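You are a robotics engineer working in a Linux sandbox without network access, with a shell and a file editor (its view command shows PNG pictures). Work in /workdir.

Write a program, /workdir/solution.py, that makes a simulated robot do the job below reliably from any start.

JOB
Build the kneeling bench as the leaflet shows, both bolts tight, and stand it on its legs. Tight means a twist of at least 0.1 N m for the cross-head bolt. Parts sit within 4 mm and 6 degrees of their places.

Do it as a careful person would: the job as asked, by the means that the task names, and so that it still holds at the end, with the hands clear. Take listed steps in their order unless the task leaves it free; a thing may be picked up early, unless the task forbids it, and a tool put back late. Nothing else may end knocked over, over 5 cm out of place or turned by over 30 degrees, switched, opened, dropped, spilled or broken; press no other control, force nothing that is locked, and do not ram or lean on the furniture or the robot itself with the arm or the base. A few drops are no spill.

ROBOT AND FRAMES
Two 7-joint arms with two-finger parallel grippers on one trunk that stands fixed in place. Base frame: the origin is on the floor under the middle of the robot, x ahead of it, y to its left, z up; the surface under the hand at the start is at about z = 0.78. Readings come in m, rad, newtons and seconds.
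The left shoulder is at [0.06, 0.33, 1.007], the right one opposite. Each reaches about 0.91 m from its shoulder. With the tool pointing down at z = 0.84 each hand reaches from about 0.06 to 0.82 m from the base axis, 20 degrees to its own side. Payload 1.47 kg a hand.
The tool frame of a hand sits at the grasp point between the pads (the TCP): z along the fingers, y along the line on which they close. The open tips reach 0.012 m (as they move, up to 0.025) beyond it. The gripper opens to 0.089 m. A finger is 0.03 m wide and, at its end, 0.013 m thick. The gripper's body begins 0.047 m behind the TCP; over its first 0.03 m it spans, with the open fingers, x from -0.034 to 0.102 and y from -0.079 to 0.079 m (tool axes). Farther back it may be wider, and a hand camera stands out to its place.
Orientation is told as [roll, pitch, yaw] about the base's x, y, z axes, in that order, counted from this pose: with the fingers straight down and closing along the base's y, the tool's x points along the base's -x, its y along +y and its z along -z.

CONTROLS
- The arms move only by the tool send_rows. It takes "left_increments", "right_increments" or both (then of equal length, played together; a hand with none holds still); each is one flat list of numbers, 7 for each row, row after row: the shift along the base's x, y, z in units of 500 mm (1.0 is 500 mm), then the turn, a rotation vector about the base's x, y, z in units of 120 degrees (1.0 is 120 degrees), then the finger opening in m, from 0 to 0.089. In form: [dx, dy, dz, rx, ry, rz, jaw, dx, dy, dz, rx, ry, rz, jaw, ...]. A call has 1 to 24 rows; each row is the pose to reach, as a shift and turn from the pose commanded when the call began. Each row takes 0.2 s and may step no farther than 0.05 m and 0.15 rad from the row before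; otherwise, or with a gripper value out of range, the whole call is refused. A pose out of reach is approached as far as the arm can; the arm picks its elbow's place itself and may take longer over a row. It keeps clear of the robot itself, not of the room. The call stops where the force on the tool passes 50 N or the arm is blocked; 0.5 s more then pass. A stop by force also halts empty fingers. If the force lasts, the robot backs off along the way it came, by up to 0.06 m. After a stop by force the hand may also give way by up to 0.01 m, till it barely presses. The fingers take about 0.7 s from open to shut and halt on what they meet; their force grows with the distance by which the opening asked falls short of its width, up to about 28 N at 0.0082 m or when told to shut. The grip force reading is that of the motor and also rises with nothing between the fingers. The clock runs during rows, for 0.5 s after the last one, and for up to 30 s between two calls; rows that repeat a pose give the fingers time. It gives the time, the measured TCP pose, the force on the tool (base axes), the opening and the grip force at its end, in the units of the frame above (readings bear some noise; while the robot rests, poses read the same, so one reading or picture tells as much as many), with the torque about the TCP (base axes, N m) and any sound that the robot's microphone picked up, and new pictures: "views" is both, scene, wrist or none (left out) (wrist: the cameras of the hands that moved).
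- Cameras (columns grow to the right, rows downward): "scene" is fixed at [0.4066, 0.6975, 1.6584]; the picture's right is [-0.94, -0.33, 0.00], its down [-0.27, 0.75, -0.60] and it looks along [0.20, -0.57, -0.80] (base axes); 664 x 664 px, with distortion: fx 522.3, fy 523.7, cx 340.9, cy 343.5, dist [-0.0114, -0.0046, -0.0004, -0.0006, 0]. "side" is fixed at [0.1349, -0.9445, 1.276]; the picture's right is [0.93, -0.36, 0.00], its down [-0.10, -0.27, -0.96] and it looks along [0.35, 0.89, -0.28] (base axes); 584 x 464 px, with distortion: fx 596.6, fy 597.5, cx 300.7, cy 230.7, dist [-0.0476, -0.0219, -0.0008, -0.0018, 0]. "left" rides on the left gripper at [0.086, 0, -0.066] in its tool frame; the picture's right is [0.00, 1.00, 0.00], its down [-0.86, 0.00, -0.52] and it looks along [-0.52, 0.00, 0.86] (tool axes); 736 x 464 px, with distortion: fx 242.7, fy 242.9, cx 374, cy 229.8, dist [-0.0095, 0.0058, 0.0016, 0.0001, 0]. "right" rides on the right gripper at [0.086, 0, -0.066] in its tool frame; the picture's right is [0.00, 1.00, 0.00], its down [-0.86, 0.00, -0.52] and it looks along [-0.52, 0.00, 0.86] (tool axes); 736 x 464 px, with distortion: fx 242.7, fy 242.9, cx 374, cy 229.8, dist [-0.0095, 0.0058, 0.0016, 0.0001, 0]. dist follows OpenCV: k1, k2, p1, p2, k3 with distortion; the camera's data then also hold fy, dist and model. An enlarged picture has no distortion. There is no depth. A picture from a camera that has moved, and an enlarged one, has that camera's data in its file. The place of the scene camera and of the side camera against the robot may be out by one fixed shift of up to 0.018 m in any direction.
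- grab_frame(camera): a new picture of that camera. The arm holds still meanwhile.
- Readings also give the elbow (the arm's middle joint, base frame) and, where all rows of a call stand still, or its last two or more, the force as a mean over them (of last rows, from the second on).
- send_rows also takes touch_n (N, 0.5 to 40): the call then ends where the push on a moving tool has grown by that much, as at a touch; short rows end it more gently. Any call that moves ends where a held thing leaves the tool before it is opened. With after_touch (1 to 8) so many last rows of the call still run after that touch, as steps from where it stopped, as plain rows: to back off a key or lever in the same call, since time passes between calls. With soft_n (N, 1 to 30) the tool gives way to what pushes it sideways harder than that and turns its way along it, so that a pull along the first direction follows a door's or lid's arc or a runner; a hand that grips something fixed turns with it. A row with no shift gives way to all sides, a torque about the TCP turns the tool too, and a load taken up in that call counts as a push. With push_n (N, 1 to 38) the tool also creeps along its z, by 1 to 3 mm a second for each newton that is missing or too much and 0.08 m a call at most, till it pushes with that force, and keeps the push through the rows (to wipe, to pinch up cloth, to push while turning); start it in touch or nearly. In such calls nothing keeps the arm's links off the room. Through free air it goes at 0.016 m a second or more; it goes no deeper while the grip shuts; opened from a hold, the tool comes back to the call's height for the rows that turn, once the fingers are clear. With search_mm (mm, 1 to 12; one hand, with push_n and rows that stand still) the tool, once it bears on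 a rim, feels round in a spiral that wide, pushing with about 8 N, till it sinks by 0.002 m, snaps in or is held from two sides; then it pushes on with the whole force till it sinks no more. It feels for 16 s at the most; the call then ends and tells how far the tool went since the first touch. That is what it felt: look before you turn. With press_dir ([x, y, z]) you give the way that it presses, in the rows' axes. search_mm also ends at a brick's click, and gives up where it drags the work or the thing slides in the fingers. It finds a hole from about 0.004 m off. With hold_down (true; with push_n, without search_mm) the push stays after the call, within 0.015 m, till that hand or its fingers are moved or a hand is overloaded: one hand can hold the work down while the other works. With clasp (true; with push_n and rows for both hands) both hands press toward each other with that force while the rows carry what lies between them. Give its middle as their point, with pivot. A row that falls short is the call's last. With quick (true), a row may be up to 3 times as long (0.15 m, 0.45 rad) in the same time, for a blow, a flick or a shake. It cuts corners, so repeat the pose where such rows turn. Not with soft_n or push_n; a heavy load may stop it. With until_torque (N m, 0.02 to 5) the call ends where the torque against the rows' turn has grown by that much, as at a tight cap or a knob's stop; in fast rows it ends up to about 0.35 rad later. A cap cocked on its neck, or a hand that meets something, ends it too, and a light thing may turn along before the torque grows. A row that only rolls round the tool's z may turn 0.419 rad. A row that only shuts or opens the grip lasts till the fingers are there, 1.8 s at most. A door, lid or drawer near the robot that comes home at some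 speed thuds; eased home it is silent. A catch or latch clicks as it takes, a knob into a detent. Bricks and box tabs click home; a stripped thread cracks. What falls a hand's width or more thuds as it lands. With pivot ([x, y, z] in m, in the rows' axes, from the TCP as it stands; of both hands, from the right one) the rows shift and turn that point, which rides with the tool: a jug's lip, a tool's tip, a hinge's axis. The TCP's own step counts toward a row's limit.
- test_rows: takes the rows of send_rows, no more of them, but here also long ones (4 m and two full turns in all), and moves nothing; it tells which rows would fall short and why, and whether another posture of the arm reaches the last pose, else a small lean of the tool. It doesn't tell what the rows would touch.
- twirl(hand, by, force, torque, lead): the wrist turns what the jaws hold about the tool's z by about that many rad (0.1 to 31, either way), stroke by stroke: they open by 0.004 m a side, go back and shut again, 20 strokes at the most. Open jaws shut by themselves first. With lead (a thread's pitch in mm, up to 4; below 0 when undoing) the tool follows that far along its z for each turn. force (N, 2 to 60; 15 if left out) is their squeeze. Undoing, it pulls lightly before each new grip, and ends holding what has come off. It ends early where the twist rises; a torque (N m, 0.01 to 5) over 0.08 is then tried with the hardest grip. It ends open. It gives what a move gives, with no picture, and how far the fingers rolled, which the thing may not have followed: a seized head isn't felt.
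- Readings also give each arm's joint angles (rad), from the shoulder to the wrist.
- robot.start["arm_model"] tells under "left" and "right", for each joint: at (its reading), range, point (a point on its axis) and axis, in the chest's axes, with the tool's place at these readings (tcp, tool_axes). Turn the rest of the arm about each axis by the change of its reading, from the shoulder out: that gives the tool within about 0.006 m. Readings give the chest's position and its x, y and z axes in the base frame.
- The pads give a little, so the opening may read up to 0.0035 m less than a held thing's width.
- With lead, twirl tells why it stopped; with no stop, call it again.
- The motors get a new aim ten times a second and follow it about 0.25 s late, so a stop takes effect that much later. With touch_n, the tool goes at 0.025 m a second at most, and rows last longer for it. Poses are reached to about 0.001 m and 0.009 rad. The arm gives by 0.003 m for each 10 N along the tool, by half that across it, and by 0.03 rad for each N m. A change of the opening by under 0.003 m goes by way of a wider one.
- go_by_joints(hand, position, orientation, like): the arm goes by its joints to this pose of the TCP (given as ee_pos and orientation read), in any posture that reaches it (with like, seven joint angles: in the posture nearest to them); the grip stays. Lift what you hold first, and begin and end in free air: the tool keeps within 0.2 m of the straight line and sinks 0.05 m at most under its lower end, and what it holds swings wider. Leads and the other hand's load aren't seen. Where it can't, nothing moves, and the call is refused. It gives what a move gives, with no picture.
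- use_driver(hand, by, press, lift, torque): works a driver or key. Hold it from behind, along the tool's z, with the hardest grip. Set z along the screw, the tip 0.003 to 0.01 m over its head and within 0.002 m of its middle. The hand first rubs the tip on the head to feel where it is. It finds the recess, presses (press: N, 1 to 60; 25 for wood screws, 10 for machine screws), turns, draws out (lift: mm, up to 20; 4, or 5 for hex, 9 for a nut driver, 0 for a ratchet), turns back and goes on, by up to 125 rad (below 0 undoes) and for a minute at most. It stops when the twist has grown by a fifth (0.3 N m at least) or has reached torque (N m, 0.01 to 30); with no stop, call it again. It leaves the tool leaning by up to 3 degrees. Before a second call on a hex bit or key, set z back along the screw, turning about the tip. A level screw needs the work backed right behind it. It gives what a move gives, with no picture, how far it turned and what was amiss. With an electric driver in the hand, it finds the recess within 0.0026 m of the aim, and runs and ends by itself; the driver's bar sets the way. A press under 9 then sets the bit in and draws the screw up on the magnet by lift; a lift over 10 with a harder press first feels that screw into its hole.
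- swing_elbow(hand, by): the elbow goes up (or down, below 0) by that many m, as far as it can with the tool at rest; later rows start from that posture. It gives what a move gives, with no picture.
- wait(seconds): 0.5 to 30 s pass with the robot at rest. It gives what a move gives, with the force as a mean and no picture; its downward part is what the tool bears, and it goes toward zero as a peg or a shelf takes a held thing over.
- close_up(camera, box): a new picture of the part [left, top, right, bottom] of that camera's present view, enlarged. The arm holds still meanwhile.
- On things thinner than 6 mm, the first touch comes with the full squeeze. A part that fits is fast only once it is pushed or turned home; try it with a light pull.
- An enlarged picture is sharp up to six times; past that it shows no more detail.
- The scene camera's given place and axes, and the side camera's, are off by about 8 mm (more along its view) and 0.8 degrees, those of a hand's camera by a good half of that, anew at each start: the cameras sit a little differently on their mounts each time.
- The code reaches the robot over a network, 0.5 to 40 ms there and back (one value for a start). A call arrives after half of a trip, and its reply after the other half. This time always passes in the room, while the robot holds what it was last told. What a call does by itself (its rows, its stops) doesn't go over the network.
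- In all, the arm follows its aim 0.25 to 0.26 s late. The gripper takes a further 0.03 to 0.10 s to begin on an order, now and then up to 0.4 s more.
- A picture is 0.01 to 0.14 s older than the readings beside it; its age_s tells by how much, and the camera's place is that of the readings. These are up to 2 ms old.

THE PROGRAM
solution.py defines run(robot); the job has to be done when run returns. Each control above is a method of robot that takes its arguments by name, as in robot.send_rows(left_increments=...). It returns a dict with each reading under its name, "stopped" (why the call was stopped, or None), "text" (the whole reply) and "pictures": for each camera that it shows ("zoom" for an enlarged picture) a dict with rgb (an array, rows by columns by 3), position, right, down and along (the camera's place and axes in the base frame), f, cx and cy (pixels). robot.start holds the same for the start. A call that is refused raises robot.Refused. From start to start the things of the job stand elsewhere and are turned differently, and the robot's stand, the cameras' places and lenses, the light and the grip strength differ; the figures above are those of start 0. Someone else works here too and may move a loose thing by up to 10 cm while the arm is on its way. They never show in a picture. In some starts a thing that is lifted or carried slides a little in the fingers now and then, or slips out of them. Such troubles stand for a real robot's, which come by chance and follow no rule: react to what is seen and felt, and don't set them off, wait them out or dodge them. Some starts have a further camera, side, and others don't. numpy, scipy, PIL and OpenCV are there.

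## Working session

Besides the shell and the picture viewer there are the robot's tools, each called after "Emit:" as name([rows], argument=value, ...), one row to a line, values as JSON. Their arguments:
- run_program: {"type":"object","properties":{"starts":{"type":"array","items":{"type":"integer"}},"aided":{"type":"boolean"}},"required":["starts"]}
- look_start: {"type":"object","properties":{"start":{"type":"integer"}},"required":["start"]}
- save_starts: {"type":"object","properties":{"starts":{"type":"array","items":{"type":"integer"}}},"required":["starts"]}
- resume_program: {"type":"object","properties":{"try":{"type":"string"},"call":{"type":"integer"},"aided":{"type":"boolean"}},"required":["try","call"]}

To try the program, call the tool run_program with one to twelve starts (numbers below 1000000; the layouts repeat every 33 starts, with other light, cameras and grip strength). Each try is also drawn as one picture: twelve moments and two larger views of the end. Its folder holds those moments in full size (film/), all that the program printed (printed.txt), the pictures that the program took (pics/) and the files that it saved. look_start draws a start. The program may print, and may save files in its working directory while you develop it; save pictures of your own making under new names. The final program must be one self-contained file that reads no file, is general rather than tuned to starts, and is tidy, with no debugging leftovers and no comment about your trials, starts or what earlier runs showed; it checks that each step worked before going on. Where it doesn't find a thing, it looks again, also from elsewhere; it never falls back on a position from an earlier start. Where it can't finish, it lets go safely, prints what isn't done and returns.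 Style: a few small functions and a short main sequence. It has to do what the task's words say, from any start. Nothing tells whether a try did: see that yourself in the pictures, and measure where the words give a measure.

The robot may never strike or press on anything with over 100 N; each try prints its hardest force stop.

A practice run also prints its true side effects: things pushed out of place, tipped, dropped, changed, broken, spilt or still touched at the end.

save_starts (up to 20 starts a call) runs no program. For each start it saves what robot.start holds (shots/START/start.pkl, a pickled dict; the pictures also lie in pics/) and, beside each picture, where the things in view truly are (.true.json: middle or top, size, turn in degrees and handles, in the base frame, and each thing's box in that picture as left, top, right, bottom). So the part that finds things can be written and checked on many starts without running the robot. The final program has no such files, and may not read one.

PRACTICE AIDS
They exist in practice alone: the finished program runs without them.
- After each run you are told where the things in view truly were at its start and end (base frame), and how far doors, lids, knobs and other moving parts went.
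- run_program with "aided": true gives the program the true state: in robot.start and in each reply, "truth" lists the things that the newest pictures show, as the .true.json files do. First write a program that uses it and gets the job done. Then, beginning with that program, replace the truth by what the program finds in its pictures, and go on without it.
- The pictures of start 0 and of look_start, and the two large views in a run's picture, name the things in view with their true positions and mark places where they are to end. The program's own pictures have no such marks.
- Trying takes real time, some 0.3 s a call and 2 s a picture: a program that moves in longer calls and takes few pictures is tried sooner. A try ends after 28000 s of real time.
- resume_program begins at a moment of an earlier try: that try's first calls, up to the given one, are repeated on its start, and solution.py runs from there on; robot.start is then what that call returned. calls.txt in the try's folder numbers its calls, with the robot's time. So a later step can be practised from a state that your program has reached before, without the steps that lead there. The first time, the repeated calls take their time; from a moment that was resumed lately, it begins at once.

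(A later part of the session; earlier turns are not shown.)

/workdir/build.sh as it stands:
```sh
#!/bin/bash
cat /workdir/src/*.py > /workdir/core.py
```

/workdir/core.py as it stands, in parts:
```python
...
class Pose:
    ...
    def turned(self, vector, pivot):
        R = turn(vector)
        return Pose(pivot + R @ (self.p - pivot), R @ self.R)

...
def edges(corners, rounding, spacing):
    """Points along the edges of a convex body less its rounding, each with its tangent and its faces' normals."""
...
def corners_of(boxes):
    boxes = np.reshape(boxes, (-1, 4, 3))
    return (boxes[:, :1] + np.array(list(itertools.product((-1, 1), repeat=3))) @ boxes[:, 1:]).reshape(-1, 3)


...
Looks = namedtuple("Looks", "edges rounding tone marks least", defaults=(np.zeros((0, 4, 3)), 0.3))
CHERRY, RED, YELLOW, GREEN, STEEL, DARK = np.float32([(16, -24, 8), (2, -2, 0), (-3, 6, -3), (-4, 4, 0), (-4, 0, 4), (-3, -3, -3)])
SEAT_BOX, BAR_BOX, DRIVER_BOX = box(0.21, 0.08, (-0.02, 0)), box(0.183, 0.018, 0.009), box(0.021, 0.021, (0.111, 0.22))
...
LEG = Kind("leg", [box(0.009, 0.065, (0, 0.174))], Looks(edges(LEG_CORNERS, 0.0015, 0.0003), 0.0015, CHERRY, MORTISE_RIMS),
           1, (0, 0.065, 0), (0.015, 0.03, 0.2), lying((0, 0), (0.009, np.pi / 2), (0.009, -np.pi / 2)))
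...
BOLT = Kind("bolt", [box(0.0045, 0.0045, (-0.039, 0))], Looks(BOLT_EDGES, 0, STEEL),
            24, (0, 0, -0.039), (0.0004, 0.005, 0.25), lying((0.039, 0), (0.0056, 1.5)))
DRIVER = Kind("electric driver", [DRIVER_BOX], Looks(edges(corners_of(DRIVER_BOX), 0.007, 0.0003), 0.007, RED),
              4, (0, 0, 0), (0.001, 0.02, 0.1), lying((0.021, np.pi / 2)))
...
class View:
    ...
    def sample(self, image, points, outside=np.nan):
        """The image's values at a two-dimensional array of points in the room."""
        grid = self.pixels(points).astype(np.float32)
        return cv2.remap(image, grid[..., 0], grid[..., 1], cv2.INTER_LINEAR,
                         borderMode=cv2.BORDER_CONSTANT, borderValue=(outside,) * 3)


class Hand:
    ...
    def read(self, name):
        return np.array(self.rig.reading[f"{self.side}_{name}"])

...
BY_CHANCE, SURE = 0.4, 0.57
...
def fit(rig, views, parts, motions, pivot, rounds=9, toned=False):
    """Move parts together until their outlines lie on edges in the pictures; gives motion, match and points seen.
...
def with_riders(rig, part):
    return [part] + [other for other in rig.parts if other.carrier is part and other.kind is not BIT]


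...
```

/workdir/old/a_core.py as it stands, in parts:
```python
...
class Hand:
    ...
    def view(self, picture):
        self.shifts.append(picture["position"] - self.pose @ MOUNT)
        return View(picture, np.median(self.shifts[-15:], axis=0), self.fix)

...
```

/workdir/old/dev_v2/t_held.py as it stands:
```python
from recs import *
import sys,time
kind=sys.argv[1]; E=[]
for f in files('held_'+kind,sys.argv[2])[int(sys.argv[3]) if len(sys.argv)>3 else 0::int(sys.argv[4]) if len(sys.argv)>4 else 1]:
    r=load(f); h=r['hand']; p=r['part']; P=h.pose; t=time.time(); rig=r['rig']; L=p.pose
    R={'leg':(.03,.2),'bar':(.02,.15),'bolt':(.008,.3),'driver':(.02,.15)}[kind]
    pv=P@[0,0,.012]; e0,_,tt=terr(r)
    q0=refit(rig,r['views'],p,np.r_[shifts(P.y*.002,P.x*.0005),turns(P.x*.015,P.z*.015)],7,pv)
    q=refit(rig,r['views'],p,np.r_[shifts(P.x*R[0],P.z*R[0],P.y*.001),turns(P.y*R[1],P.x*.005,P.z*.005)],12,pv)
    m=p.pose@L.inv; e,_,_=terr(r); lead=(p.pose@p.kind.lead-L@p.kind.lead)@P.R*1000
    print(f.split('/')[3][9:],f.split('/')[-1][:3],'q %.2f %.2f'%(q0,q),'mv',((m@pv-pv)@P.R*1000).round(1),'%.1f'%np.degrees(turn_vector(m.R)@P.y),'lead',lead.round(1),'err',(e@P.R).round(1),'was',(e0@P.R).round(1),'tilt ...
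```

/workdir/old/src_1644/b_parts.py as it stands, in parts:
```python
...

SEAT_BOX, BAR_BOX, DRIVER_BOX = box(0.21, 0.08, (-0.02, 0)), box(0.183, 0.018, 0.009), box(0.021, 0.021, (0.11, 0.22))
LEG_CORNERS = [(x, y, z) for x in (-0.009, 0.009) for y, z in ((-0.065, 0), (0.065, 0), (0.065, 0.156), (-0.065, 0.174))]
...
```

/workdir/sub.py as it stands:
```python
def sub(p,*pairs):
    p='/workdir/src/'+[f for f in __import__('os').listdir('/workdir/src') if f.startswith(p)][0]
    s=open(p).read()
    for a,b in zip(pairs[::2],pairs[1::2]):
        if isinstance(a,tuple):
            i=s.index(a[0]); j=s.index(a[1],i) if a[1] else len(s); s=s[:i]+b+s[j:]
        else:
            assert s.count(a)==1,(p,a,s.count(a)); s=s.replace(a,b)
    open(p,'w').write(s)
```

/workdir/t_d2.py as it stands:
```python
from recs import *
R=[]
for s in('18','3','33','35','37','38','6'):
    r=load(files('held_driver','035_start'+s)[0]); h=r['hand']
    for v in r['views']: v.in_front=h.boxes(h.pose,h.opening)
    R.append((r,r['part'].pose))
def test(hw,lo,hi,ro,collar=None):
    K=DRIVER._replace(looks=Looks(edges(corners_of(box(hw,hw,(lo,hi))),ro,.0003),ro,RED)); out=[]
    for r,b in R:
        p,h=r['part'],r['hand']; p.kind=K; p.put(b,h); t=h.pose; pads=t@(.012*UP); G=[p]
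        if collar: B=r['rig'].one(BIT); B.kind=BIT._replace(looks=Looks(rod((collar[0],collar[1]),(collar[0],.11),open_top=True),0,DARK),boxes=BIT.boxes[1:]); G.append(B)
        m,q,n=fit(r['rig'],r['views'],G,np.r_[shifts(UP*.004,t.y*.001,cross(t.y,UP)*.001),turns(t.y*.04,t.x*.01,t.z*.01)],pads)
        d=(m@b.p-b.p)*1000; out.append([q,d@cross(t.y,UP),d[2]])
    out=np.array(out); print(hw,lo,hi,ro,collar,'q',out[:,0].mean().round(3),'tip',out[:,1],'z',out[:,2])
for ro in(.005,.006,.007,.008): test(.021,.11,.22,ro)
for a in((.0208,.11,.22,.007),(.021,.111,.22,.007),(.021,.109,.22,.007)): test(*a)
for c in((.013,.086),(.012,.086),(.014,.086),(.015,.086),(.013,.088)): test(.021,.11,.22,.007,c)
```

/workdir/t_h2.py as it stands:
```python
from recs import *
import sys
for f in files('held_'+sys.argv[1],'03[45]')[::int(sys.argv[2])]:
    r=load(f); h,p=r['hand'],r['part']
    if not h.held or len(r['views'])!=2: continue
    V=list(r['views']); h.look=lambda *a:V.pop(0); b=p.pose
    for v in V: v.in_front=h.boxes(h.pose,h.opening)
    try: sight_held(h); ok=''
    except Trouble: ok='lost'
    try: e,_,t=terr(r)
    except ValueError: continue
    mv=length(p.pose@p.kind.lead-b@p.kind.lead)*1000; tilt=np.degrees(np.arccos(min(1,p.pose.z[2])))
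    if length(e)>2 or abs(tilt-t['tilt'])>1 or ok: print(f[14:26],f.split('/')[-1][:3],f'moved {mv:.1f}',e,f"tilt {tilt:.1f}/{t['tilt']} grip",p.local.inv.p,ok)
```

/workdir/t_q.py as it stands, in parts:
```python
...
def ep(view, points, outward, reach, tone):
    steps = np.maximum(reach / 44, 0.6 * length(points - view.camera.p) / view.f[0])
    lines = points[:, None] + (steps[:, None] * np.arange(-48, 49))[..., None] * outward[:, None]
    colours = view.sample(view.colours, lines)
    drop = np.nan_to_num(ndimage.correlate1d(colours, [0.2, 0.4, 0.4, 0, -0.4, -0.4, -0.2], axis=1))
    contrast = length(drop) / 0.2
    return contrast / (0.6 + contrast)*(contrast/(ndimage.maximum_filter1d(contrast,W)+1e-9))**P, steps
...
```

```bash
cd /workdir; python - <<'E'
from sub import sub
sub('e',"        return contrast / (0.6 + contrast), steps","        return contrast / (0.6 + contrast) * np.square(contrast / (ndimage.maximum_filter1d(contrast, 7) + 1e-9)), steps",
"BY_CHANCE, SURE = 0.4, 0.57","BY_CHANCE, SURE = 0.25, 0.45")
sub('f',"if match < 0.5:\n        part.lost","if match < 0.38:\n        part.lost","play / 2], 0.015)","play / 2], 0.03)","pads), slips, 0.06)","pads), slips, 0.09)")
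E
sed -i 's/    try: sight_held(h); ok=.."$//' t_h2.py; python - <<'E'
s=open('/workdir/t_h2.py').read()
s=s.replace("import sys\n","import sys,core\nQ=[]; old=core.likeliest\ndef lk(*a):\n    m=old(*a); Q.append(m); return m\ncore.likeliest=lk\n").replace("p.local.inv.p,ok)","p.local.inv.p,ok,np.round(Q[-1],2))")+"print(np.percentile([q[0] for q in Q],[0,10,50]),np.bincount([min(2,q[1]) for q in Q]))\n"
open('/workdir/t_h2.py','w').write(s)
E
./build.sh; export OMP_NUM_THREADS=1; (python t_h2.py leg 1 > /tmp/a.txt; python t_held.py bar 10 > /tmp/c.txt; python t_h2.py bolt 1 >>/tmp/c.txt ) &  (python t_h2.py driver 1 > /tmp/b.txt; python t_held.py leg 20 >> /tmp/b.txt); wait; cat /tmp/a.txt; echo; cat /tmp/c.txt; echo; cat /tmp/b.txt
```

```text
034_start18/ 004 moved 4.0 [ 1.25  0.31 -0.64] tilt 1.2/0 grip [-0.    0.01  0.16]  [0.68 5.  ]
034_start19/ 006 moved 5.2 [ 0.24 -1.06 -0.32] tilt 1.4/0 grip [-0.    0.01  0.16]  [0.63 8.  ]
034_start19/ 008 moved 7.3 [-2.53  3.67  1.51] tilt 2.4/0 grip [-0.    0.01  0.16]  [0.58 6.  ]
035_start18/ 004 moved 5.1 [ 1.77  0.26 -0.19] tilt 1.8/0 grip [0.   0.01 0.16]  [0.68 7.  ]
035_start19/ 006 moved 3.6 [-2.03  3.05  0.96] tilt 0.3/1 grip [-0.    0.01  0.16]  [0.66 7.  ]
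035_start37/ 004 moved 10.9 [-4.81  0.59  0.09] tilt 3.7/0 grip [-0.    0.01  0.16]  [0.6 4. ]
035_start38/ 006 moved 3.4 [ 0.1   0.25 -0.46] tilt 1.2/0 grip [0.   0.01 0.16]  [0.63 6.  ]
035_start40/ 004 moved 2.5 [-1.79 -0.18 -2.49] tilt 0.4/0 grip [-0.    0.01  0.16]  [0.54 1.  ]
[0.46 0.54 0.62] [28  7 25]

bar still 13 [0.   0.   0.15]
bar slid 13 [0.55 0.98 1.65]
bar twisted 13 [0.58 1.06 1.56]
s/fit 2.2185256358904715
034_start18/ 041 moved 0.0 [1.24 0.51 0.51] tilt 0.2/2 grip [ 0.   -0.    0.02]  [0.43 0.  ]
034_start18/ 043 moved 0.0 [ 0.18 -1.24  0.21] tilt 0.1/2 grip [ 0.   -0.    0.02]  [0.5 0. ]
035_start18/ 031 moved 0.0 [ 0.74 -0.38  0.42] tilt 0.2/2 grip [0.   0.   0.02]  [0.51 0.  ]
035_start18/ 039 moved 0.7 [-1.01  0.58 -1.74] tilt 0.2/1 grip [-0.    0.    0.02]  [0.59 1.  ]
[0.43 0.49 0.54] [15 14  4]

034_start18/ 051 moved 11.4 [0.64 0.57 8.46] tilt 2.2/1 grip [-0.   -0.    0.18]  [0.64 4.  ]
034_start18/ 053 moved 9.0 [-0.21  0.7   7.99] tilt 2.7/1 grip [-0.   -0.    0.18]  [0.63 3.  ]
034_start18/ 055 moved 8.9 [ 0.26 -0.12  9.69] tilt 0.7/1 grip [-0.   -0.    0.18]  [0.65 5.  ]
034_start18/ 057 moved 12.2 [0.87 0.7  9.91] tilt 2.0/1 grip [-0.   -0.    0.17]  [0.65 4.  ]
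034_start18/ 059 moved 10.7 [ 0.5   0.07 11.65] tilt 1.5/1 grip [-0.   -0.    0.17]  [0.64 4.  ]
034_start18/ 061 moved 7.4 [-0.6   0.09  8.06] tilt 0.3/1 grip [-0.   -0.    0.18]  [0.59 1.  ]
034_start18/ 063 moved 10.1 [ 0.72 -0.19 11.49] tilt 0.5/1 grip [-0.   -0.    0.17]  [0.67 3.  ]
034_start18/ 067 moved 11.1 [ 0.51  0.33 11.3 ] tilt 0.4/1 grip [-0.   -0.    0.17]  [0.65 4.  ]
034_start18/ 069 moved 7.2 [-0.18  0.08  7.12] tilt 1.1/1 grip [-0.   -0.    0.18]  [0.63 5.  ]
034_start18/ 071 moved 7.7 [0.23 0.57 7.69] tilt 1.2/1 grip [-0.   -0.    0.18]  [0.62 2.  ]
034_start18/ 073 moved 10.6 [ 0.61  0.43 11.21] tilt 0.1/1 grip [-0.   -0.    0.17]  [0.64 5.  ]
034_start18/ 075 moved 10.5 [ 0.33  0.09 11.02] tilt 0.1/1 grip [-0.   -0.    0.17]  [0.66 4.  ]
034_start18/ 077 moved 8.0 [-0.16 -0.18  7.96] tilt 0.6/1 grip [-0.   -0.    0.18]  [0.63 3.  ]
034_start18/ 081 moved 8.0 [-0.26 -0.27  6.93] tilt 1.1/1 grip [-0.   -0.    0.18]  [0.63 2.  ]
034_start18/ 083 moved 8.6 [ 0.41 -0.17  9.76] tilt 0.3/1 grip [-0.   -0.    0.17]  [0.63 2.  ]
034_start18/ 085 moved 11.4 [ 0.54  0.02 11.61] tilt 0.5/1 grip [-0.   -0.    0.17]  [0.64 5.  ]
035_start18/ 043 moved 3.7 [0.85 0.08 1.03] tilt 1.3/0 grip [-0.   -0.    0.19]  [0.63 3.  ]
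035_start18/ 045 moved 2.3 [ 1.19 -0.94  0.75] tilt 0.6/2 grip [-0.   -0.    0.19]  [0.59 5.  ]
035_start18/ 047 moved 11.6 [ 0.45 -0.21  7.05] tilt 2.8/0 grip [-0.   -0.    0.18]  [0.62 2.  ]
035_start18/ 049 moved 9.8 [ 0.88 -0.4   8.58] tilt 1.8/0 grip [-0.   -0.    0.18]  [0.63 4.  ]
035_start18/ 053 moved 5.3 [ 1.25 -0.05  1.18] tilt 2.0/1 grip [-0.   -0.    0.18]  [0.59 2.  ]
035_start18/ 055 moved 9.3 [1.26 0.13 9.64] tilt 2.0/1 grip [-0.   -0.    0.17]  [0.65 3.  ]
035_start3/r 042 moved 11.6 [-1.6   0.23  1.91] tilt 4.1/0 grip [-0.   -0.    0.19]  [0.61 2.  ]
035_start3/r 048 moved 1.1 [ 1.13 -0.27  1.32] tilt 2.1/1 grip [-0.   -0.    0.19]  [0.67 3.  ]
035_start3/r 050 moved 7.1 [0.49 0.59 5.81] tilt 1.9/1 grip [-0.   -0.    0.18]  [0.66 5.  ]
035_start3/r 052 moved 12.5 [ 0.67 -0.27  8.69] tilt 2.7/1 grip [-0.   -0.    0.18]  [0.68 2.  ]
035_start3/r 054 moved 8.0 [ 0.75 -0.73  9.26] tilt 2.7/1 grip [-0.   -0.    0.18]  [0.68 4.  ]
035_start3/r 055 moved 8.5 [-0.87 -0.03  5.03] tilt 2.7/0 grip [-0.   -0.    0.18]  [0.65 3.  ]
035_start33/ 041 moved 16.1 [-2.34 -0.71  0.06] tilt 5.3/1 grip [-0.    0.    0.19]  [0.63 3.  ]
035_start33/ 043 moved 0.8 [-1.99 -0.1  -0.29] tilt 0.2/5 grip [-0.    0.    0.19]  [0.61 3.  ]
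035_start33/ 045 moved 8.7 [1.14 0.41 0.89] tilt 2.3/1 grip [-0.   -0.    0.18]  [0.57 2.  ]
035_start33/ 047 moved 10.9 [-0.49  0.68  4.82] tilt 4.4/1 grip [-0.   -0.    0.18]  [0.66 4.  ]
035_start33/ 049 moved 8.8 [-0.01  0.88  8.55] tilt 0.5/1 grip [-0.   -0.    0.17]  [0.62 1.  ]
035_start33/ 051 moved 12.9 [ 0.76 -0.25  9.23] tilt 1.7/0 grip [-0.   -0.    0.17]  [0.66 4.  ]
035_start33/ 053 moved 9.4 [ 0.04  0.2  10.36] tilt 0.3/0 grip [-0.   -0.    0.17]  [0.59 1.  ]
035_start33/ 054 moved 10.3 [-1.61 -0.1   2.34] tilt 3.3/1 grip [-0.   -0.    0.18]  [0.65 3.  ]
035_start35/ 041 moved 0.4 [ 0.4  -0.13 -0.22] tilt 1.1/0 grip [-0.   -0.    0.19]  [0.64 5.  ]
035_start35/ 045 moved 9.4 [ 0.36  0.11 -0.96] tilt 3.0/1 grip [-0.   -0.    0.18]  [0.61 4.  ]
035_start35/ 049 moved 7.8 [0.44 0.36 7.49] tilt 0.1/2 grip [-0.   -0.    0.17]  [0.6 1. ]
035_start35/ 051 moved 9.6 [ 1.1  -0.1   0.69] tilt 2.5/1 grip [-0.   -0.    0.18]  [0.58 3.  ]
035_start35/ 053 moved 2.0 [1.4 0.3 0.7] tilt 2.2/1 grip [-0.   -0.    0.18]  [0.58 4.  ]
035_start37/ 045 moved 6.5 [ 0.4  -0.07 -0.14] tilt 2.4/1 grip [-0.   -0.    0.19]  [0.64 3.  ]
035_start37/ 054 moved 7.6 [ 0.07 -0.15  8.33] tilt 0.3/2 grip [-0.   -0.    0.17]  [0.66 1.  ]
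035_start38/ 052 moved 5.8 [ 0.81 -0.28 -8.75] tilt 2.1/0 grip [-0.    0.    0.19]  [0.44 3.  ]
035_start38/ 054 moved 1.7 [0.62 0.27 1.61] tilt 1.0/0 grip [-0.    0.    0.18]  [0.61 4.  ]
035_start38/ 056 moved 9.7 [ 0.81  0.1  11.29] tilt 0.2/1 grip [-0.   -0.    0.16]  [0.64 4.  ]
035_start38/ 058 moved 13.4 [ 2.24  0.81 12.44] tilt 0.7/1 grip [-0.   -0.    0.16]  [0.64 4.  ]
035_start38/ 060 moved 11.7 [1.09 0.12 9.72] tilt 2.2/1 grip [-0.   -0.    0.16]  [0.59 2.  ]
035_start38/ 061 moved 2.7 [ 1.32 -0.04  3.72] tilt 0.4/0 grip [-0.   -0.    0.17]  [0.62 6.  ]
035_start38/ 062 moved 9.5 [ 0.92 -0.29 12.17] tilt 0.5/0 grip [-0.   -0.    0.16]  [0.66 3.  ]
035_start38/ 063 moved 4.9 [1.65 0.54 4.84] tilt 1.0/0 grip [-0.   -0.    0.17]  [0.62 6.  ]
035_start38/ 064 moved 10.9 [ 1.68  0.35 12.21] tilt 0.4/0 grip [-0.   -0.    0.16]  [0.68 4.  ]
035_start38/ 065 moved 2.9 [ 1.76 -0.01  3.68] tilt 0.5/0 grip [-0.   -0.    0.17]  [0.62 6.  ]
035_start6/r 041 moved 1.9 [ 0.06 -0.08  0.26] tilt 1.2/0 grip [-0.    0.    0.19]  [0.66 4.  ]
035_start6/r 047 moved 0.9 [1.05 0.01 1.72] tilt 1.3/1 grip [-0.   -0.    0.18]  [0.62 4.  ]
035_start6/r 051 moved 3.6 [0.71 0.34 0.89] tilt 1.3/0 grip [-0.   -0.    0.18]  [0.62 4.  ]
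035_start6/r 053 moved 1.5 [0.72 0.19 1.53] tilt 1.3/0 grip [-0.   -0.    0.18]  [0.61 3.  ]
035_start6/r 054 moved 1.6 [0.26 0.25 1.21] tilt 0.8/2 grip [-0.   -0.    0.18]  [0.62 5.  ]
[0.44 0.59 0.63] [ 2  6 72]
034_start18/ 004 a 0.00 d 0 c -0 [ 3.63 -0.22 -1.73] 
034_start18/ 004 a 0.00 d 7 c 0 [ 4.01 -0.25 -1.94] 
034_start18/ 004 a 0.10 d 9 c 1 [ 3.53 -0.22 -1.61] 
034_start3/r 006 a 0.09 d 13 c 6 [ 55.74   1.93 -24.39] 
035_start18/ 006 a 0.15 d 3 c -0 [ 3.31  0.38 -1.14] 
035_start19/ 004 a -0.00 d 14 c 0 [ 3.07 -3.03 -2.69] 
035_start19/ 004 a 0.10 d 19 c 2 [ 2.97 -2.93 -2.81] 
035_start33/ 006 a -0.05 d 11 c -5 [-3.33  0.04  1.96] 
035_start37/ 006 a 0.00 d 11 c 0 [-3.12  0.25  1.78] 
035_start38/ 004 a 0.15 d 8 c -3 [-3.47 -0.17  1.67] 
leg still 20 [0.   1.07 4.03]
leg slid 20 [0.62 3.69 5.09]
leg twisted 20 [ 0.81  4.   60.87]
s/fit 0.8624079346656799
```

```bash
cd /workdir; python - <<'E'
from sub import sub
sub('e',"slack = np.median(np.abs(slopes).sum(1) / steps) / 7","slack = np.median(np.maximum(np.abs(slopes).sum(1) / 7, 0.0004) / steps)",
"motion, match, count = fit(rig, views, with_riders(rig, part), motions, part.middle if pivot is None else pivot)",
"motion, match, count = fit(rig, views, with_riders(rig, part), motions, part.middle if pivot is None else pivot,\n                                   toned=part.kind is DRIVER)")
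sub('b',"Looks(edges(corners_of(DRIVER_BOX), 0.007, 0.0003), 0.007, RED)","Looks(edges(corners_of(DRIVER_BOX), 0.006, 0.0003), 0.0057, RED)","(0.111, 0.22)","(0.11, 0.22)")
E
sed -i 's/length(e)>2 or abs(tilt-t\[.tilt.\])>1 or ok/length(e)>2.3 or abs(tilt-t["tilt"])>1.2 or ok/' t_h2.py
./build.sh; export OMP_NUM_THREADS=1; (python t_h2.py leg 1 > /tmp/a.txt; python t_held.py bar 10 > /tmp/c.txt; python t_h2.py bolt 1 >>/tmp/c.txt ) &  (python t_h2.py driver 1 > /tmp/b.txt; python t_held.py leg 20 >> /tmp/b.txt); wait; cat /tmp/a.txt; echo; cat /tmp/c.txt; echo; tail -40 /tmp/b.txt
```

```text
034_start19/ 008 moved 3.1 [-0.69  1.57 -1.96] tilt 0.1/0 grip [-0.    0.01  0.16]  [0.63 1.  ]
035_start38/ 006 moved 2.0 [-1.51  0.25 -2.19] tilt 0.3/0 grip [0.   0.01 0.16]  [0.65 1.  ]
035_start40/ 004 moved 2.1 [-1.79 -0.18 -2.11] tilt 0.4/0 grip [-0.    0.01  0.16]  [0.67 1.  ]
[0.59 0.63 0.67] [48  8  4]

bar still 13 [0.   0.   0.06]
bar slid 13 [0.52 0.8  1.64]
bar twisted 13 [0.42 0.99 1.73]
s/fit 2.3287228682102303
034_start18/ 041 moved 0.0 [1.24 0.51 0.51] tilt 0.2/2 grip [ 0.   -0.    0.02]  [0.66 0.  ]
034_start18/ 043 moved 0.0 [ 0.18 -1.24  0.21] tilt 0.1/2 grip [ 0.   -0.    0.02]  [0.72 0.  ]
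035_start18/ 031 moved 0.0 [ 0.74 -0.38  0.42] tilt 0.2/2 grip [0.   0.   0.02]  [0.73 0.  ]
[0.64 0.66 0.72] [22 10  1]

034_start18/ 057 moved 4.6 [0.43 0.75 3.14] tilt 0.3/1 grip [-0.   -0.    0.18]  [0.51 1.  ]
035_start18/ 045 moved 1.4 [-0.29 -0.54 -0.35] tilt 0.3/2 grip [-0.   -0.    0.19]  [0.53 1.  ]
035_start18/ 047 moved 6.9 [ 0.79 -0.38  0.2 ] tilt 2.5/0 grip [-0.   -0.    0.19]  [0.56 4.  ]
035_start3/r 052 moved 5.7 [ 0.35 -0.15  3.55] tilt 0.4/1 grip [-0.   -0.    0.18]  [0.5 1. ]
035_start33/ 043 moved 9.7 [ 0.37 -0.11 -0.52] tilt 2.6/5 grip [-0.    0.    0.19]  [0.53 3.  ]
035_start33/ 045 moved 8.7 [1.54 0.47 4.29] tilt 0.5/1 grip [-0.   -0.    0.18]  [0.49 1.  ]
035_start33/ 051 moved 7.0 [ 1.1  -0.31  4.25] tilt 0.1/0 grip [-0.   -0.    0.18]  [0.49 1.  ]
035_start35/ 045 moved 11.5 [ 0.41  0.08 -0.65] tilt 3.8/1 grip [-0.   -0.    0.18]  [0.56 2.  ]
035_start35/ 049 moved 0.0 [ 0.39  0.28 -0.27] tilt 0.1/2 grip [-0.   -0.    0.18]  [0.54 0.  ]
035_start35/ 051 moved 10.9 [ 1.64 -0.35  5.3 ] tilt 0.1/1 grip [-0.   -0.    0.17]  [0.52 1.  ]
035_start37/ 045 moved 8.8 [ 0.13  0.   -0.02] tilt 3.1/1 grip [-0.   -0.    0.19]  [0.57 2.  ]
035_start37/ 051 moved 6.7 [0.96 0.09 4.25] tilt 0.1/1 grip [-0.   -0.    0.18]  [0.53 1.  ]
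035_start37/ 054 moved 0.0 [ 0.07 -0.2   0.74] tilt 0.3/2 grip [-0.   -0.    0.18]  [0.58 0.  ]
035_start38/ 058 moved 4.1 [1.32 0.7  3.15] tilt 0.4/1 grip [-0.   -0.    0.17]  [0.5 1. ]
035_start38/ 061 moved 0.0 [-0.23 -0.11  2.55] tilt 0.1/0 grip [ 0.   -0.    0.17]  [0.5 0. ]
035_start38/ 062 moved 0.0 [-0.19 -0.32  2.85] tilt 0.3/0 grip [ 0.   -0.    0.17]  [0.49 0.  ]
035_start38/ 065 moved 0.0 [ 0.25 -0.07  2.31] tilt 0.4/0 grip [ 0.   -0.    0.17]  [0.5 0. ]
035_start6/r 054 moved 0.0 [-0.49  0.24  0.74] tilt 0.5/2 grip [-0.   -0.    0.18]  [0.54 0.  ]
[0.48 0.5  0.53] [56 20  4]
034_start18/ 004 a 0.00 d 7 c 0 [ 4.01 -0.25 -1.94] 
034_start18/ 004 a 0.10 d 9 c 1 [ 5.38 -0.34 -2.  ] 
034_start3/r 006 a 0.09 d 13 c 6 [ 55.28   1.91 -24.21] 
035_start19/ 004 a 0.10 d 19 c 2 [ 33.28 -32.79 -15.61] 
035_start38/ 004 a 0.15 d 8 c -3 [-3.9  -0.19  1.73] 
035_start6/r 006 a -0.00 d 11 c 0 [ 43.76  -2.5  -22.7 ] 
leg still 20 [0.   0.   1.58]
leg slid 20 [ 0.85  2.4  49.36]
leg twisted 20 [ 0.8  10.1  60.37]
s/fit 0.9713842034339905
```

```bash
cd /workdir; python - <<'E'
from sub import sub
sub('f',("    starts = [(before, play, 0)","    match, slid"),'''    doubt = 0.09 if part.kind is LEG else 0.02  # of a leg only the top shows, which tells little of its pitch
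    starts = [(before, play, 0), (before, np.r_[slips[:1], play / 2], 0.03)]
    starts += [(before.turned(tool.y * k * step, pads), slips, doubt) for k in range(-int(pitch / step), int(pitch / step) + 1)]
''')
sub('b',"(0.015, 0.03, 0.2)","(0.008, 0.03, 0.07)")
E
./build.sh; export OMP_NUM_THREADS=1; (python t_held.py bar 10 > /tmp/c.txt; python t_h2.py bolt 1 >>/tmp/c.txt; python t_held.py bolt 15 >> /tmp/c.txt ) &  (python t_h2.py driver 1 > /tmp/b.txt; python t_held.py leg 30 >> /tmp/b.txt;python t_held.py driver 10 >> /tmp/b.txt); wait;  cat /tmp/c.txt; echo; tail -50 /tmp/b.txt | cut -c1-100
```

```text
bar still 13 [0.   0.52 1.5 ]
bar slid 13 [0.52 0.8  1.64]
bar twisted 13 [0.35 0.99 1.73]
s/fit 2.372743851099259
034_start18/ 041 moved 0.0 [1.24 0.51 0.51] tilt 0.2/2 grip [ 0.   -0.    0.02]  [0.66 0.  ]
034_start18/ 043 moved 0.0 [ 0.18 -1.24  0.21] tilt 0.1/2 grip [ 0.   -0.    0.02]  [0.72 0.  ]
035_start18/ 031 moved 0.0 [ 0.74 -0.38  0.42] tilt 0.2/2 grip [0.   0.   0.02]  [0.73 0.  ]
035_start3/r 031 moved 6.7 [3.13 0.   0.59] tilt 8.8/1 grip [ 0.   -0.    0.02]  [0.76 4.  ]
035_start33/ 037 moved 10.9 [ 6.26 -0.11  1.2 ] tilt 13.7/0 grip [ 0.   -0.    0.02]  [0.68 4.  ]
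035_start37/ 029 moved 2.5 [-0.19  0.42 -2.3 ] tilt 0.7/1 grip [-0.   -0.    0.02]  [0.74 4.  ]
035_start37/ 031 moved 7.2 [2.97 0.22 1.69] tilt 8.1/1 grip [-0.   -0.    0.02]  [0.77 4.  ]
035_start6/r 031 moved 8.6 [3.67 0.01 0.15] tilt 11.6/1 grip [ 0.   -0.    0.02]  [0.75 4.  ]
[0.66 0.67 0.73] [13  1 19]
035_start3/r 031 a -0.00 d 0 c -0 [6.61 0.2  1.14] 
035_start3/r 031 a -0.00 d 2 c 0 [6.19 0.18 0.65] 
035_start3/r 031 a 0.04 d 1 c 0 [6.08 0.18 0.42] 
035_start33/ 037 a -0.00 d 2 c 0 [10.5  -0.24  1.74] 
035_start33/ 037 a 0.19 d 1 c -0 [10.93 -0.25  2.38] 
035_start35/ 031 a 0.13 d 3 c 0 [ 9.25 -0.09  1.6 ] 
035_start37/ 031 a 0.00 d 0 c -0 [ 6.52 -0.55  2.91] 
035_start37/ 031 a -0.00 d 1 c 0 [ 6.55 -0.55  3.09] 
035_start38/ 042 a -0.05 d 2 c -0 [ 3.23 -1.89  1.29] 
035_start6/r 031 a -0.00 d 0 c -0 [ 8.57 -0.37  1.08] 
035_start6/r 031 a -0.00 d 1 c 0 [ 8.6  -0.37  0.93] 
035_start6/r 031 a 0.19 d 3 c 0 [ 8.4  -0.36  0.77] 
bolt still 16 [0.   6.94 8.64]
bolt slid 16 [ 0.59  7.96 10.64]
bolt twisted 16 [ 0.78  8.92 11.19]
s/fit 0.43784478803475696

035_start37/ 045 moved 8.8 [ 0.13  0.   -0.02] tilt 3.1/1 grip [-0.   -0.    0.19]  [0.57 2.  ]
035_start37/ 047 moved 5.9 [ 0.26  0.62 -0.14] tilt 3.4/1 grip [-0.   -0.    0.19]  [0.57 2.  ]
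035_start37/ 051 moved 9.2 [0.86 0.06 1.02] tilt 3.1/1 grip [-0.   -0.    0.18]  [0.56 3.  ]
035_start37/ 053 moved 6.5 [0.51 0.28 0.54] tilt 3.4/1 grip [-0.   -0.    0.18]  [0.56 2.  ]
035_start37/ 054 moved 0.0 [ 0.07 -0.2   0.74] tilt 0.3/2 grip [-0.   -0.    0.18]  [0.58 0.  ]
035_start38/ 048 moved 6.1 [-0.19  0.29  0.87] tilt 2.4/1 grip [-0.   -0.    0.19]  [0.56 4.  ]
035_start38/ 052 moved 13.3 [ 0.8  -0.26  0.82] tilt 2.3/0 grip [-0.    0.    0.18]  [0.52 4.  ]
035_start38/ 054 moved 6.5 [0.53 0.27 1.16] tilt 2.7/0 grip [-0.    0.    0.18]  [0.55 5.  ]
035_start38/ 058 moved 9.6 [1.31 0.67 0.43] tilt 3.7/1 grip [-0.    0.    0.17]  [0.53 2.  ]
035_start38/ 060 moved 5.2 [ 1.37 -0.01  0.74] tilt 3.4/1 grip [-0.    0.    0.17]  [0.54 4.  ]
035_start38/ 061 moved 5.9 [ 0.52 -0.09  0.71] tilt 2.4/0 grip [-0.    0.    0.17]  [0.52 3.  ]
035_start38/ 062 moved 6.1 [ 0.52 -0.3   0.6 ] tilt 2.3/0 grip [-0.    0.    0.17]  [0.53 2.  ]
035_start38/ 063 moved 5.9 [0.59 0.5  0.82] tilt 2.4/0 grip [-0.    0.    0.17]  [0.53 4.  ]
035_start38/ 064 moved 6.4 [0.99 0.22 0.16] tilt 2.8/0 grip [-0.    0.    0.17]  [0.53 3.  ]
035_start38/ 065 moved 6.5 [ 0.96 -0.03  0.46] tilt 2.7/0 grip [-0.    0.    0.17]  [0.53 3.  ]
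035_start6/r 041 moved 5.0 [-0.23 -0.09  0.18] tilt 2.3/0 grip [-0.    0.    0.19]  [0.57 4.  ]
035_start6/r 045 moved 8.5 [ 0.61  0.2  -0.39] tilt 3.0/1 grip [-0.   -0.    0.18]  [0.54 3.  ]
035_start6/r 047 moved 6.6 [0.84 0.05 0.31] tilt 3.4/1 grip [-0.   -0.    0.18]  [0.55 2.  ]
035_start6/r 049 moved 5.1 [ 0.13 -0.17 -0.41] tilt 2.2/1 grip [-0.   -0.    0.18]  [0.54 3.  ]
035_start6/r 051 moved 7.1 [0.71 0.34 0.72] tilt 2.7/0 grip [-0.   -0.    0.18]  [0.55 3.  ]
035_start6/r 053 moved 5.3 [0.7  0.19 1.22] tilt 2.8/0 grip [-0.   -0.    0.18]  [0.55 4.  ]
035_start6/r 054 moved 0.0 [-0.49  0.24  0.74] tilt 0.5/2 grip [-0.   -0.    0.18]  [0.54 0.  ]
[0.51 0.53 0.54] [21  0 59]
034_start18/ 004 a 0.04 d 9 c 0 [ 5.07 -0.31 -2.71] 
034_start19/ 006 a 0.05 d 15 c 0 [ 5.27 -5.31 -3.98] 
034_start6/r 004 a 0.05 d 3 c -0 [ 7.92  0.77 -3.74] 
035_start18/ 004 a -0.04 d 13 c -1 [ 2.76 -0.17 -2.23] 
035_start19/ 004 a 0.02 d 3 c -1 [ 4.02 -3.96 -2.72] 
035_start33/ 004 a 0.05 d 8 c -2 [ 9.07  2.83 -7.06] 
035_start35/ 004 a 0.06 d 6 c 3 [ 3.03  0.34 -2.65] 
035_start37/ 004 a 0.04 d 15 c 1 [-8.17  0.33  3.5 ] 
035_start38/ 004 a -0.04 d 11 c -3 [-2.73 -0.13  3.24] 
035_start40/ 004 a -0.04 d 8 c -3 [-3.05  0.62  3.79] 
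035_start6/r 004 a -0.03 d 9 c -0 [-4.55 -0.37  0.67] 
leg still 30 [0.   0.   1.43]
leg slid 30 [0.3  1.49 2.86]
leg twisted 30 [ 0.72  8.51 11.84]
s/fit 0.44515067471398245
034_start18/ 063 a -0.00 d 11 c 0 [-4.84  1.21 -1.91] 
034_start18/ 063 a -0.01 d 2 c -0 [-5.5   1.45 -1.77] 
035_start38/ 056 a 0.00 d 0 c 0 [-4.58 -0.01 -0.23] 
035_start38/ 056 a -0.00 d 9 c 0 [-4.84 -0.06 -0.26] 
035_start38/ 056 a 0.05 d 12 c 0 [-4.84 -0.08 -0.16] 
035_start6/r 041 a -0.00 d 0 c -0 [-4.98 -0.17  0.1 ] 
035_start6/r 041 a 0.00 d 1 c 0 [-4.36 -0.15  0.21] 
035_start6/r 041 a -0.05 d 5 c -0 [-4.8  -0.16  0.19] 
driver still 10 [1.41 4.62 4.98]
driver slid 10 [2.91 4.9  5.34]
driver twisted 10 [3.29 4.96 5.96]
s/fit 0.5154688358306885
```

```bash
cd /workdir; python - <<'E'
from sub import sub
sub('e',("    colours = view.sample(view.colours, lines)","    contrast = length"),'''    colours = np.exp(view.sample(view.colours, lines))
    drop = np.nan_to_num(ndimage.correlate1d(colours, [0.2, 0.4, 0.4, 0, -0.4, -0.4, -0.2], axis=1)
                         / ndimage.correlate1d(colours, np.ones(17) / 17, axis=1))
''')
sub('f',"doubt = 0.09 if part.kind is LEG else 0.02  # of a leg only the top shows, which tells little of its pitch","doubt = 0.09 if part.kind in (LEG, BOLT) else 0.02  # these two show little of their pitch")
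s=open('t_d2.py').read()
s=s.replace("pads)\n        d=","pads,toned=T)\n        d=").replace("def test(hw,lo,hi,ro,collar=None):","def test(hw,lo,hi,ro,r2,T,collar=None):").replace(",ro,RED))",",r2,RED))").replace("print(hw,lo,hi,ro,collar","print(hw,lo,hi,ro,r2,T")
s=s[:s.index("for ro in(")]+"for T in(False,True):\n  for a in((.021,.11,.22,.006,.006),(.021,.11,.22,.006,.0057),(.021,.111,.22,.006,.0057),(.021,.11,.22,.007,.007),(.0213,.11,.22,.006,.0057),(.021,.11,.22,.008,.008)): test(*a,T)\n"
open('t_d2.py','w').write(s)
E
sed -i 's/if part.kind in (LEG, BOLT)/if part.kind is LEG or part.kind is BOLT/' src/f_sight.py; ./build.sh; OMP_NUM_THREADS=1 python t_d2.py
```

```text
0.021 0.11 0.22 0.006 0.006 False q 0.745 tip [4.24 1.76 3.86 1.92 3.2  3.95 3.2 ] z [ 0.4   0.49 -0.44 -0.24 -0.23 -0.36 -0.31]
0.021 0.11 0.22 0.006 0.0057 False q 0.74 tip [4.35 2.06 3.1  1.77 2.03 4.36 3.01] z [1.13 0.94 0.2  0.32 0.23 0.1  0.16]
0.021 0.111 0.22 0.006 0.0057 False q 0.746 tip [ 3.51  0.28  1.52 -0.34  1.27  2.68  0.8 ] z [1.1  1.1  0.3  0.33 0.46 0.11 0.26]
0.021 0.11 0.22 0.007 0.007 False q 0.734 tip [4.35 1.93 2.52 1.79 3.09 3.58 1.85] z [1.13 1.03 0.19 0.15 0.61 0.33 0.26]
0.0213 0.11 0.22 0.006 0.0057 False q 0.748 tip [4.24 1.88 1.76 0.63 1.26 3.69 2.79] z [ 0.4   0.1  -0.38 -0.12 -0.14 -0.33 -0.31]
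0.021 0.11 0.22 0.008 0.008 False q 0.701 tip [ 3.01  0.18  1.14  0.39 -0.68  4.35 -3.78] z [ 2.34  1.96  1.04  0.8   1.99  0.87 -0.42]
0.021 0.11 0.22 0.006 0.006 True q 0.531 tip [ 5.3  -1.14  6.79 -0.67  2.32  3.89  0.83] z [ 0.23 -0.36 -1.13 -0.72 -0.46 -0.47 -0.93]
0.021 0.11 0.22 0.006 0.0057 True q 0.531 tip [ 3.51 -1.99  1.47  0.26  1.66  3.91  0.49] z [ 0.63  0.78 -0.38 -0.03  0.08  0.02 -0.38]
0.021 0.111 0.22 0.006 0.0057 True q 0.53 tip [ 0.61 -1.42  1.27 -1.43  0.13  1.94 -1.26] z [ 0.58  0.03 -0.71 -0.07  0.04 -0.24 -0.22]
0.021 0.11 0.22 0.007 0.007 True q 0.526 tip [ 3.62 -2.3   1.47  0.26  1.49  3.91  0.51] z [ 0.63  0.21 -0.38 -0.03  0.1   0.02 -0.42]
0.0213 0.11 0.22 0.006 0.0057 True q 0.533 tip [ 4.68 -1.27  6.44 -1.06  2.15  3.89 -0.02] z [ 0.42 -0.41 -1.49 -0.58 -0.28 -0.47 -0.64]
0.021 0.11 0.22 0.008 0.008 True q 0.524 tip [ 2.72 -1.85  1.19 -0.44  1.77  2.91 -0.25] z [1.28 0.96 0.54 0.46 0.82 0.58 0.23]
```

```bash
cd /workdir; sed -i 's/box(0.021, 0.021, (0.11, 0.22))/box(0.021, 0.021, (0.111, 0.22))/' src/b_parts.py; ./build.sh; sed -i '/^core.edge_profiles=ep/d' t_q.py; export OMP_NUM_THREADS=1; (python t_held.py bar 10 > /tmp/c.txt; python t_held.py bolt 15 >> /tmp/c.txt; python t_q.py 2 7 >> /tmp/c.txt) &  (python t_h2.py driver 1 > /tmp/b.txt; python t_held.py leg 30 |tail -4 >> /tmp/b.txt;python t_held.py driver 10 >> /tmp/b.txt); wait;  cat /tmp/c.txt; echo; tail -32 /tmp/b.txt | cut -c1-100
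```

```text
bar still 13 [0.   0.58 1.59]
bar slid 13 [0.45 0.82 1.56]
bar twisted 13 [0.35 0.91 1.54]
s/fit 2.3215956749060216
035_start33/ 031 a -0.09 d 0 c 0 [-4.08  0.07 -1.09] 
035_start33/ 037 a 0.19 d 1 c -0 [11.61 -0.26  2.98] 
035_start38/ 042 a -0.05 d 2 c -0 [ 3.6 -2.1  1.8] 
035_start6/r 031 a 0.19 d 3 c 0 [ 8.   -0.35  0.74] 
bolt still 16 [0. 0. 0.]
bolt slid 16 [0.1  0.35 0.41]
bolt twisted 16 [ 0.9   6.29 11.99]
s/fit 0.4681553542613983
sight_leg     15 true [0.52 0.58 0.6 ] false [0.32 0.38 0.48] err [0.82 1.67 1.78]
sight_bar     30 true [0.56 0.64 0.67] false [0.33 0.42 0.53] err [0.5  1.09 1.7 ]
sight_bolt    18 true [0.5  0.6  0.67] false [0.28 0.36 0.46] err [0.75 0.91 1.04]
sight_driver  16 true [0.69 0.7  0.74] false [0.36 0.43 0.45] err [0.78 1.73 1.93]
inspect_leg   17 true [0.55 0.59 0.62] false [0.28 0.38 0.48] err [0.78 1.14 1.94]
inspect_bar   16 true [0.69 0.72 0.75] false [0.32 0.39 0.69] err [0.51 1.05 1.08]
inspect_bolt  18 true [0.56 0.59 0.6 ] false [0.34 0.45 0.47] err [0.76 4.33 5.46]
seat_seat     17 true [0.38 0.56 0.6 ] false [0.28 0.34 0.36] err [0.71 1.7  6.62]

035_start3/r 055 moved 2.7 [-1.24  0.06  0.21] tilt 1.2/0 grip [-0.   -0.    0.18]  [0.53 6.  ]
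035_start33/ 045 moved 10.9 [ 1.33  0.39 -0.  ] tilt 3.5/1 grip [-0.   -0.    0.18]  [0.5 2. ]
035_start33/ 047 moved 6.2 [1.21 0.61 0.57] tilt 3.4/1 grip [-0.   -0.    0.18]  [0.5 2. ]
035_start33/ 051 moved 8.8 [ 0.85 -0.37 -0.36] tilt 3.1/0 grip [-0.   -0.    0.18]  [0.49 2.  ]
035_start33/ 053 moved 7.2 [ 0.23  0.05 -0.31] tilt 3.1/0 grip [-0.   -0.    0.18]  [0.49 4.  ]
035_start35/ 051 moved 10.3 [ 0.98 -0.04 -0.03] tilt 3.0/1 grip [-0.   -0.    0.18]  [0.51 2.  ]
035_start6/r 054 moved 0.0 [-0.49  0.24  0.74] tilt 0.5/2 grip [-0.   -0.    0.18]  [0.52 0.  ]
[0.47 0.49 0.51] [19  1 60]
leg still 30 [0.   0.   1.43]
leg slid 30 [0.32 1.66 4.62]
leg twisted 30 [ 0.91  7.72 11.66]
s/fit 0.4181819094551934
034_start18/ 047 a 0.00 d 0 c -0 [ 3.97  1.53 -0.07] 
034_start18/ 047 a 0.00 d 4 c 0 [ 4.67  1.8  -0.02] 
034_start18/ 047 a 0.05 d 6 c 0 [4.37 1.69 0.12] 
034_start18/ 063 a -0.00 d 0 c 0 [ 3.95 -1.06 -0.43] 
034_start18/ 063 a -0.01 d 2 c -0 [ 3.34 -0.91 -0.8 ] 
034_start18/ 079 a -0.00 d 0 c 0 [ 3.59 -0.98 -0.31] 
034_start18/ 079 a 0.07 d 10 c 0 [ 3.88 -1.14 -0.25] 
035_start3/r 050 a -0.00 d 0 c -0 [ 4.07 -2.35 -0.31] 
035_start3/r 050 a -0.00 d 9 c 0 [ 3.88 -2.33 -0.34] 
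035_start3/r 050 a 0.01 d 4 c 0 [ 3.99 -2.33 -0.15] 
035_start35/ 049 a 0.00 d 12 c 0 [ 5.   -3.04  0.68] 
035_start35/ 049 a -0.04 d 0 c 0 [ 4.07 -2.33  0.61] 
driver still 10 [2.8  4.3  4.71]
driver slid 10 [3.01 5.1  5.89]
driver twisted 10 [3.27 4.69 4.73]
s/fit 0.472253688176473
```

```bash
cd /workdir; for f in $(grep -l "left the tool" runs/*/log.txt); do echo $f; grep -B3 -m1 "left the tool" $f | cut -c1-130; done; grep -H PRINT runs/034*/log.txt | cut -c1-150 | head -20
```

```text
runs/013_start6/log.txt
   w r 324.3 [0.3606, -0.0225, 0.8532] [0.005, 0.002, -3.03] F [0.14, -0.1, 0.1] M [0.0, 0.03, -0.01] jaw 0.0103 28.0 q [ 0.4  0. 
   w r 325.4 [0.3606, -0.0225, 0.8532] [0.005, 0.002, -3.03] F [0.43, -0.13, 0.18] M [0.01, 0.01, -0.04] jaw 0.0103 27.6 q [ 0.4  
grip r 329.1 [0.3604, -0.0225, 0.8541] [0.005, 0.002, -0.23] F [-0.02, -0.24, 0.14] M [0.01, -0.02, -0.01] jaw 0.0105 27.4 q [ 0.4
roll r 330.4 [0.3617, -0.0222, 0.8562] [0.012, 0.003, -0.775] F [-0.1, -0.3, 0.6] M [-0.03, 0.0, 0.03] jaw 0.0002 20.8 q [ 0.4  0.
runs/014_start6/log.txt
grip r 431.4 [0.3594, -0.0213, 0.8533] [0.028, 0.0, 0.951] F [-3.48, -0.8, 7.78] M [0.89, 0.27, 0.83] jaw 0.0103 27.8 q [-0.1  0.1
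(array([-2.6733, -1.2233,  7.375 ]), array([0.285 , 0.6833, 0.8267]))
0 (array([-1.3625,  2.1175,  4.8675]), array([0.9025, 0.6025, 1.21  ])) 0.0103 0.8534 None [123.0, 29.0]
1 (array([0.    , 0.1125, 0.005 ]), array([ 0.0075,  0.0025, -0.0025])) 0.0002 0.8524 stopped in row 2 (right hand): the held thin
runs/022_start1/log.txt
 52  96.8      r {'touch_n': 6} [0.516, -0.0736, 0.9358] F [-1.2, -0.6, 0.3] M [-0.04, 0.03, -0.01] jaw 0.0407
 57 100.8 close_on right leg [ 0.5164 -0.0748  0.936 ] lean 0.01 roll -0.5 q7 0.1 jaw 0.018
 60 103.0 held leg err [-1.5  0.3  0.2] yaw 88.6/-91.0 tilt 0.3/0 jaw 0.018
 61 108.9      r {} [0.3128, -0.3369, 0.9757] F [-0.3, -0.7, -0.9] M [-0.01, -0.01, 0.01] jaw 0.0003 stopped in row 23 (right hand
runs/028_start4/log.txt
179 298.0 sight bolt err [0.  0.  0.5] yaw 0.0/158.0 tilt 0.0/0
182 302.5      r {'touch_n': 6} [0.6857, -0.0195, 0.8407] F [0.8, 1.0, 1.6] M [-0.12, 0.0, 0.05] jaw 0.0245
184 304.1 close_on right bolt [ 0.6889 -0.0191  0.8385] lean 0.15 roll -0.5 q7 0.4 jaw 0.0109
185 306.2      r {} [0.6882, -0.0179, 0.8682] F [-0.3, -1.0, -0.2] M [0.06, -0.04, 0.0] jaw 0.0 stopped in row 6 (right hand): the
runs/028_start5/log.txt
287 455.3 bench err [-0.9 -0.5  0. ] yaw 90.1/-90.0 tilt 0.0/0
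290 461.0      r {'touch_n': 6} [0.3694, 0.0519, 0.8306] F [0.1, -1.0, -0.2] M [-0.03, 0.0, 0.02] jaw 0.0583
293 464.0 close_on right seat [0.3687 0.0513 0.8279] lean 0.00 roll 0.7 q7 -0.6 jaw 0.0364
296 467.6      r {} [0.3766, 0.0517, 0.8666] F [0.4, -0.3, 0.6] M [-0.03, -0.01, -0.02] jaw 0.0002 stopped in row 9 (right hand): 
runs/028_start8/log.txt
 96 153.6      l {'touch_n': 6} [0.5488, 0.3021, 0.8101] F [0.1, -0.2, -0.1] M [0.01, 0.01, 0.02] jaw 0.0516
 98 155.3 close_on left locking bar [0.5493 0.3018 0.8092] lean 0.00 roll 0.1 q7 0.0 jaw 0.0357
100 157.0 held locking bar err [-0.6  0.3 -0.6] yaw 0.1/0.0 tilt 0.0/0 jaw 0.0357
101 163.4      l {} [0.5137, 0.26, 1.0244] F [1.0, 0.0, -0.5] M [0.04, 0.0, 0.01] jaw 0.0002 heard: thud stopped in row 15 (left h
runs/035_start34/log.txt
149 245.0      l {'touch_n': 6} [0.5965, 0.0885, 0.8088] F [-0.5, -0.4, -0.9] M [0.01, -0.01, 0.03] jaw 0.0455
151 246.9 close_on left locking bar [0.5968 0.0883 0.8082] lean 0.01 roll 0.4 q7 0.1 jaw 0.036
154 248.6 #16 held locking bar moved 0.2 err [0.7 0.6 0.3] yaw -3.4/-3.0 tilt 0.2/0 q [0.72, 0.75] 
155 252.4      l {} [0.5812, 0.0206, 0.8837] F [0.0, -0.8, -0.4] M [0.05, -0.04, 0.02] jaw 0.0 stopped in row 8 (left hand): the h
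runs/034_start18/log.txt:257 430.3 PRINT Trouble with putting the bolts in: the right arm stopped: stopped in row 8 (right hand): the arm was blocked 
runs/034_start18/log.txt:269 450.4 PRINT Trouble with putting the bolts in: the right arm stopped: stopped in row 11 (right hand): the arm was blocked
runs/034_start18/log.txt:381 580.4 PRINT Trouble with tightening the bolts: a bolt's head is not to be seen
runs/034_start18/log.txt:396 589.7 PRINT Trouble with tightening the bolts: a bolt's head is not to be seen
runs/034_start18/log.txt:411 597.6 PRINT Trouble with tightening the bolts: a bolt's head is not to be seen
runs/034_start18/log.txt:426 605.9 PRINT Trouble with tightening the bolts: a bolt's head is not to be seen
runs/034_start18/log.txt:441 615.3 PRINT Trouble with tightening the bolts: a bolt's head is not to be seen
runs/034_start18/log.txt:456 623.4 PRINT Trouble with tightening the bolts: a bolt's head is not to be seen
runs/034_start18/log.txt:471 631.6 PRINT Trouble with tightening the bolts: a bolt's head is not to be seen
runs/034_start18/log.txt:486 639.7 PRINT Trouble with tightening the bolts: a bolt's head is not to be seen
runs/034_start18/log.txt:486 639.7 PRINT Not done: tightening the bolts, standing the bench up
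runs/034_start19/log.txt:145 264.3 PRINT Trouble with fitting the locking bar: the left arm stopped: out of reach
runs/034_start19/log.txt:150 268.4 PRINT Trouble with fitting the locking bar: the left arm stopped: out of reach
runs/034_start19/log.txt:155 272.6 PRINT Trouble with fitting the locking bar: the left arm stopped: out of reach
runs/034_start19/log.txt:160 276.6 PRINT Trouble with fitting the locking bar: the left arm stopped: out of reach
runs/034_start19/log.txt:165 280.5 PRINT Trouble with fitting the locking bar: the left arm stopped: out of reach
runs/034_start19/log.txt:170 284.6 PRINT Trouble with fitting the locking bar: the left arm stopped: out of reach
runs/034_start19/log.txt:174 287.5 PRINT Trouble with fitting the locking bar: the left arm stopped: out of reach
runs/034_start19/log.txt:180 320.3 PRINT Trouble with fitting the locking bar: the left arm stopped: out of reach
runs/034_start19/log.txt:182 322.8 PRINT Trouble with fitting the locking bar: the left arm stopped: out of reach
```

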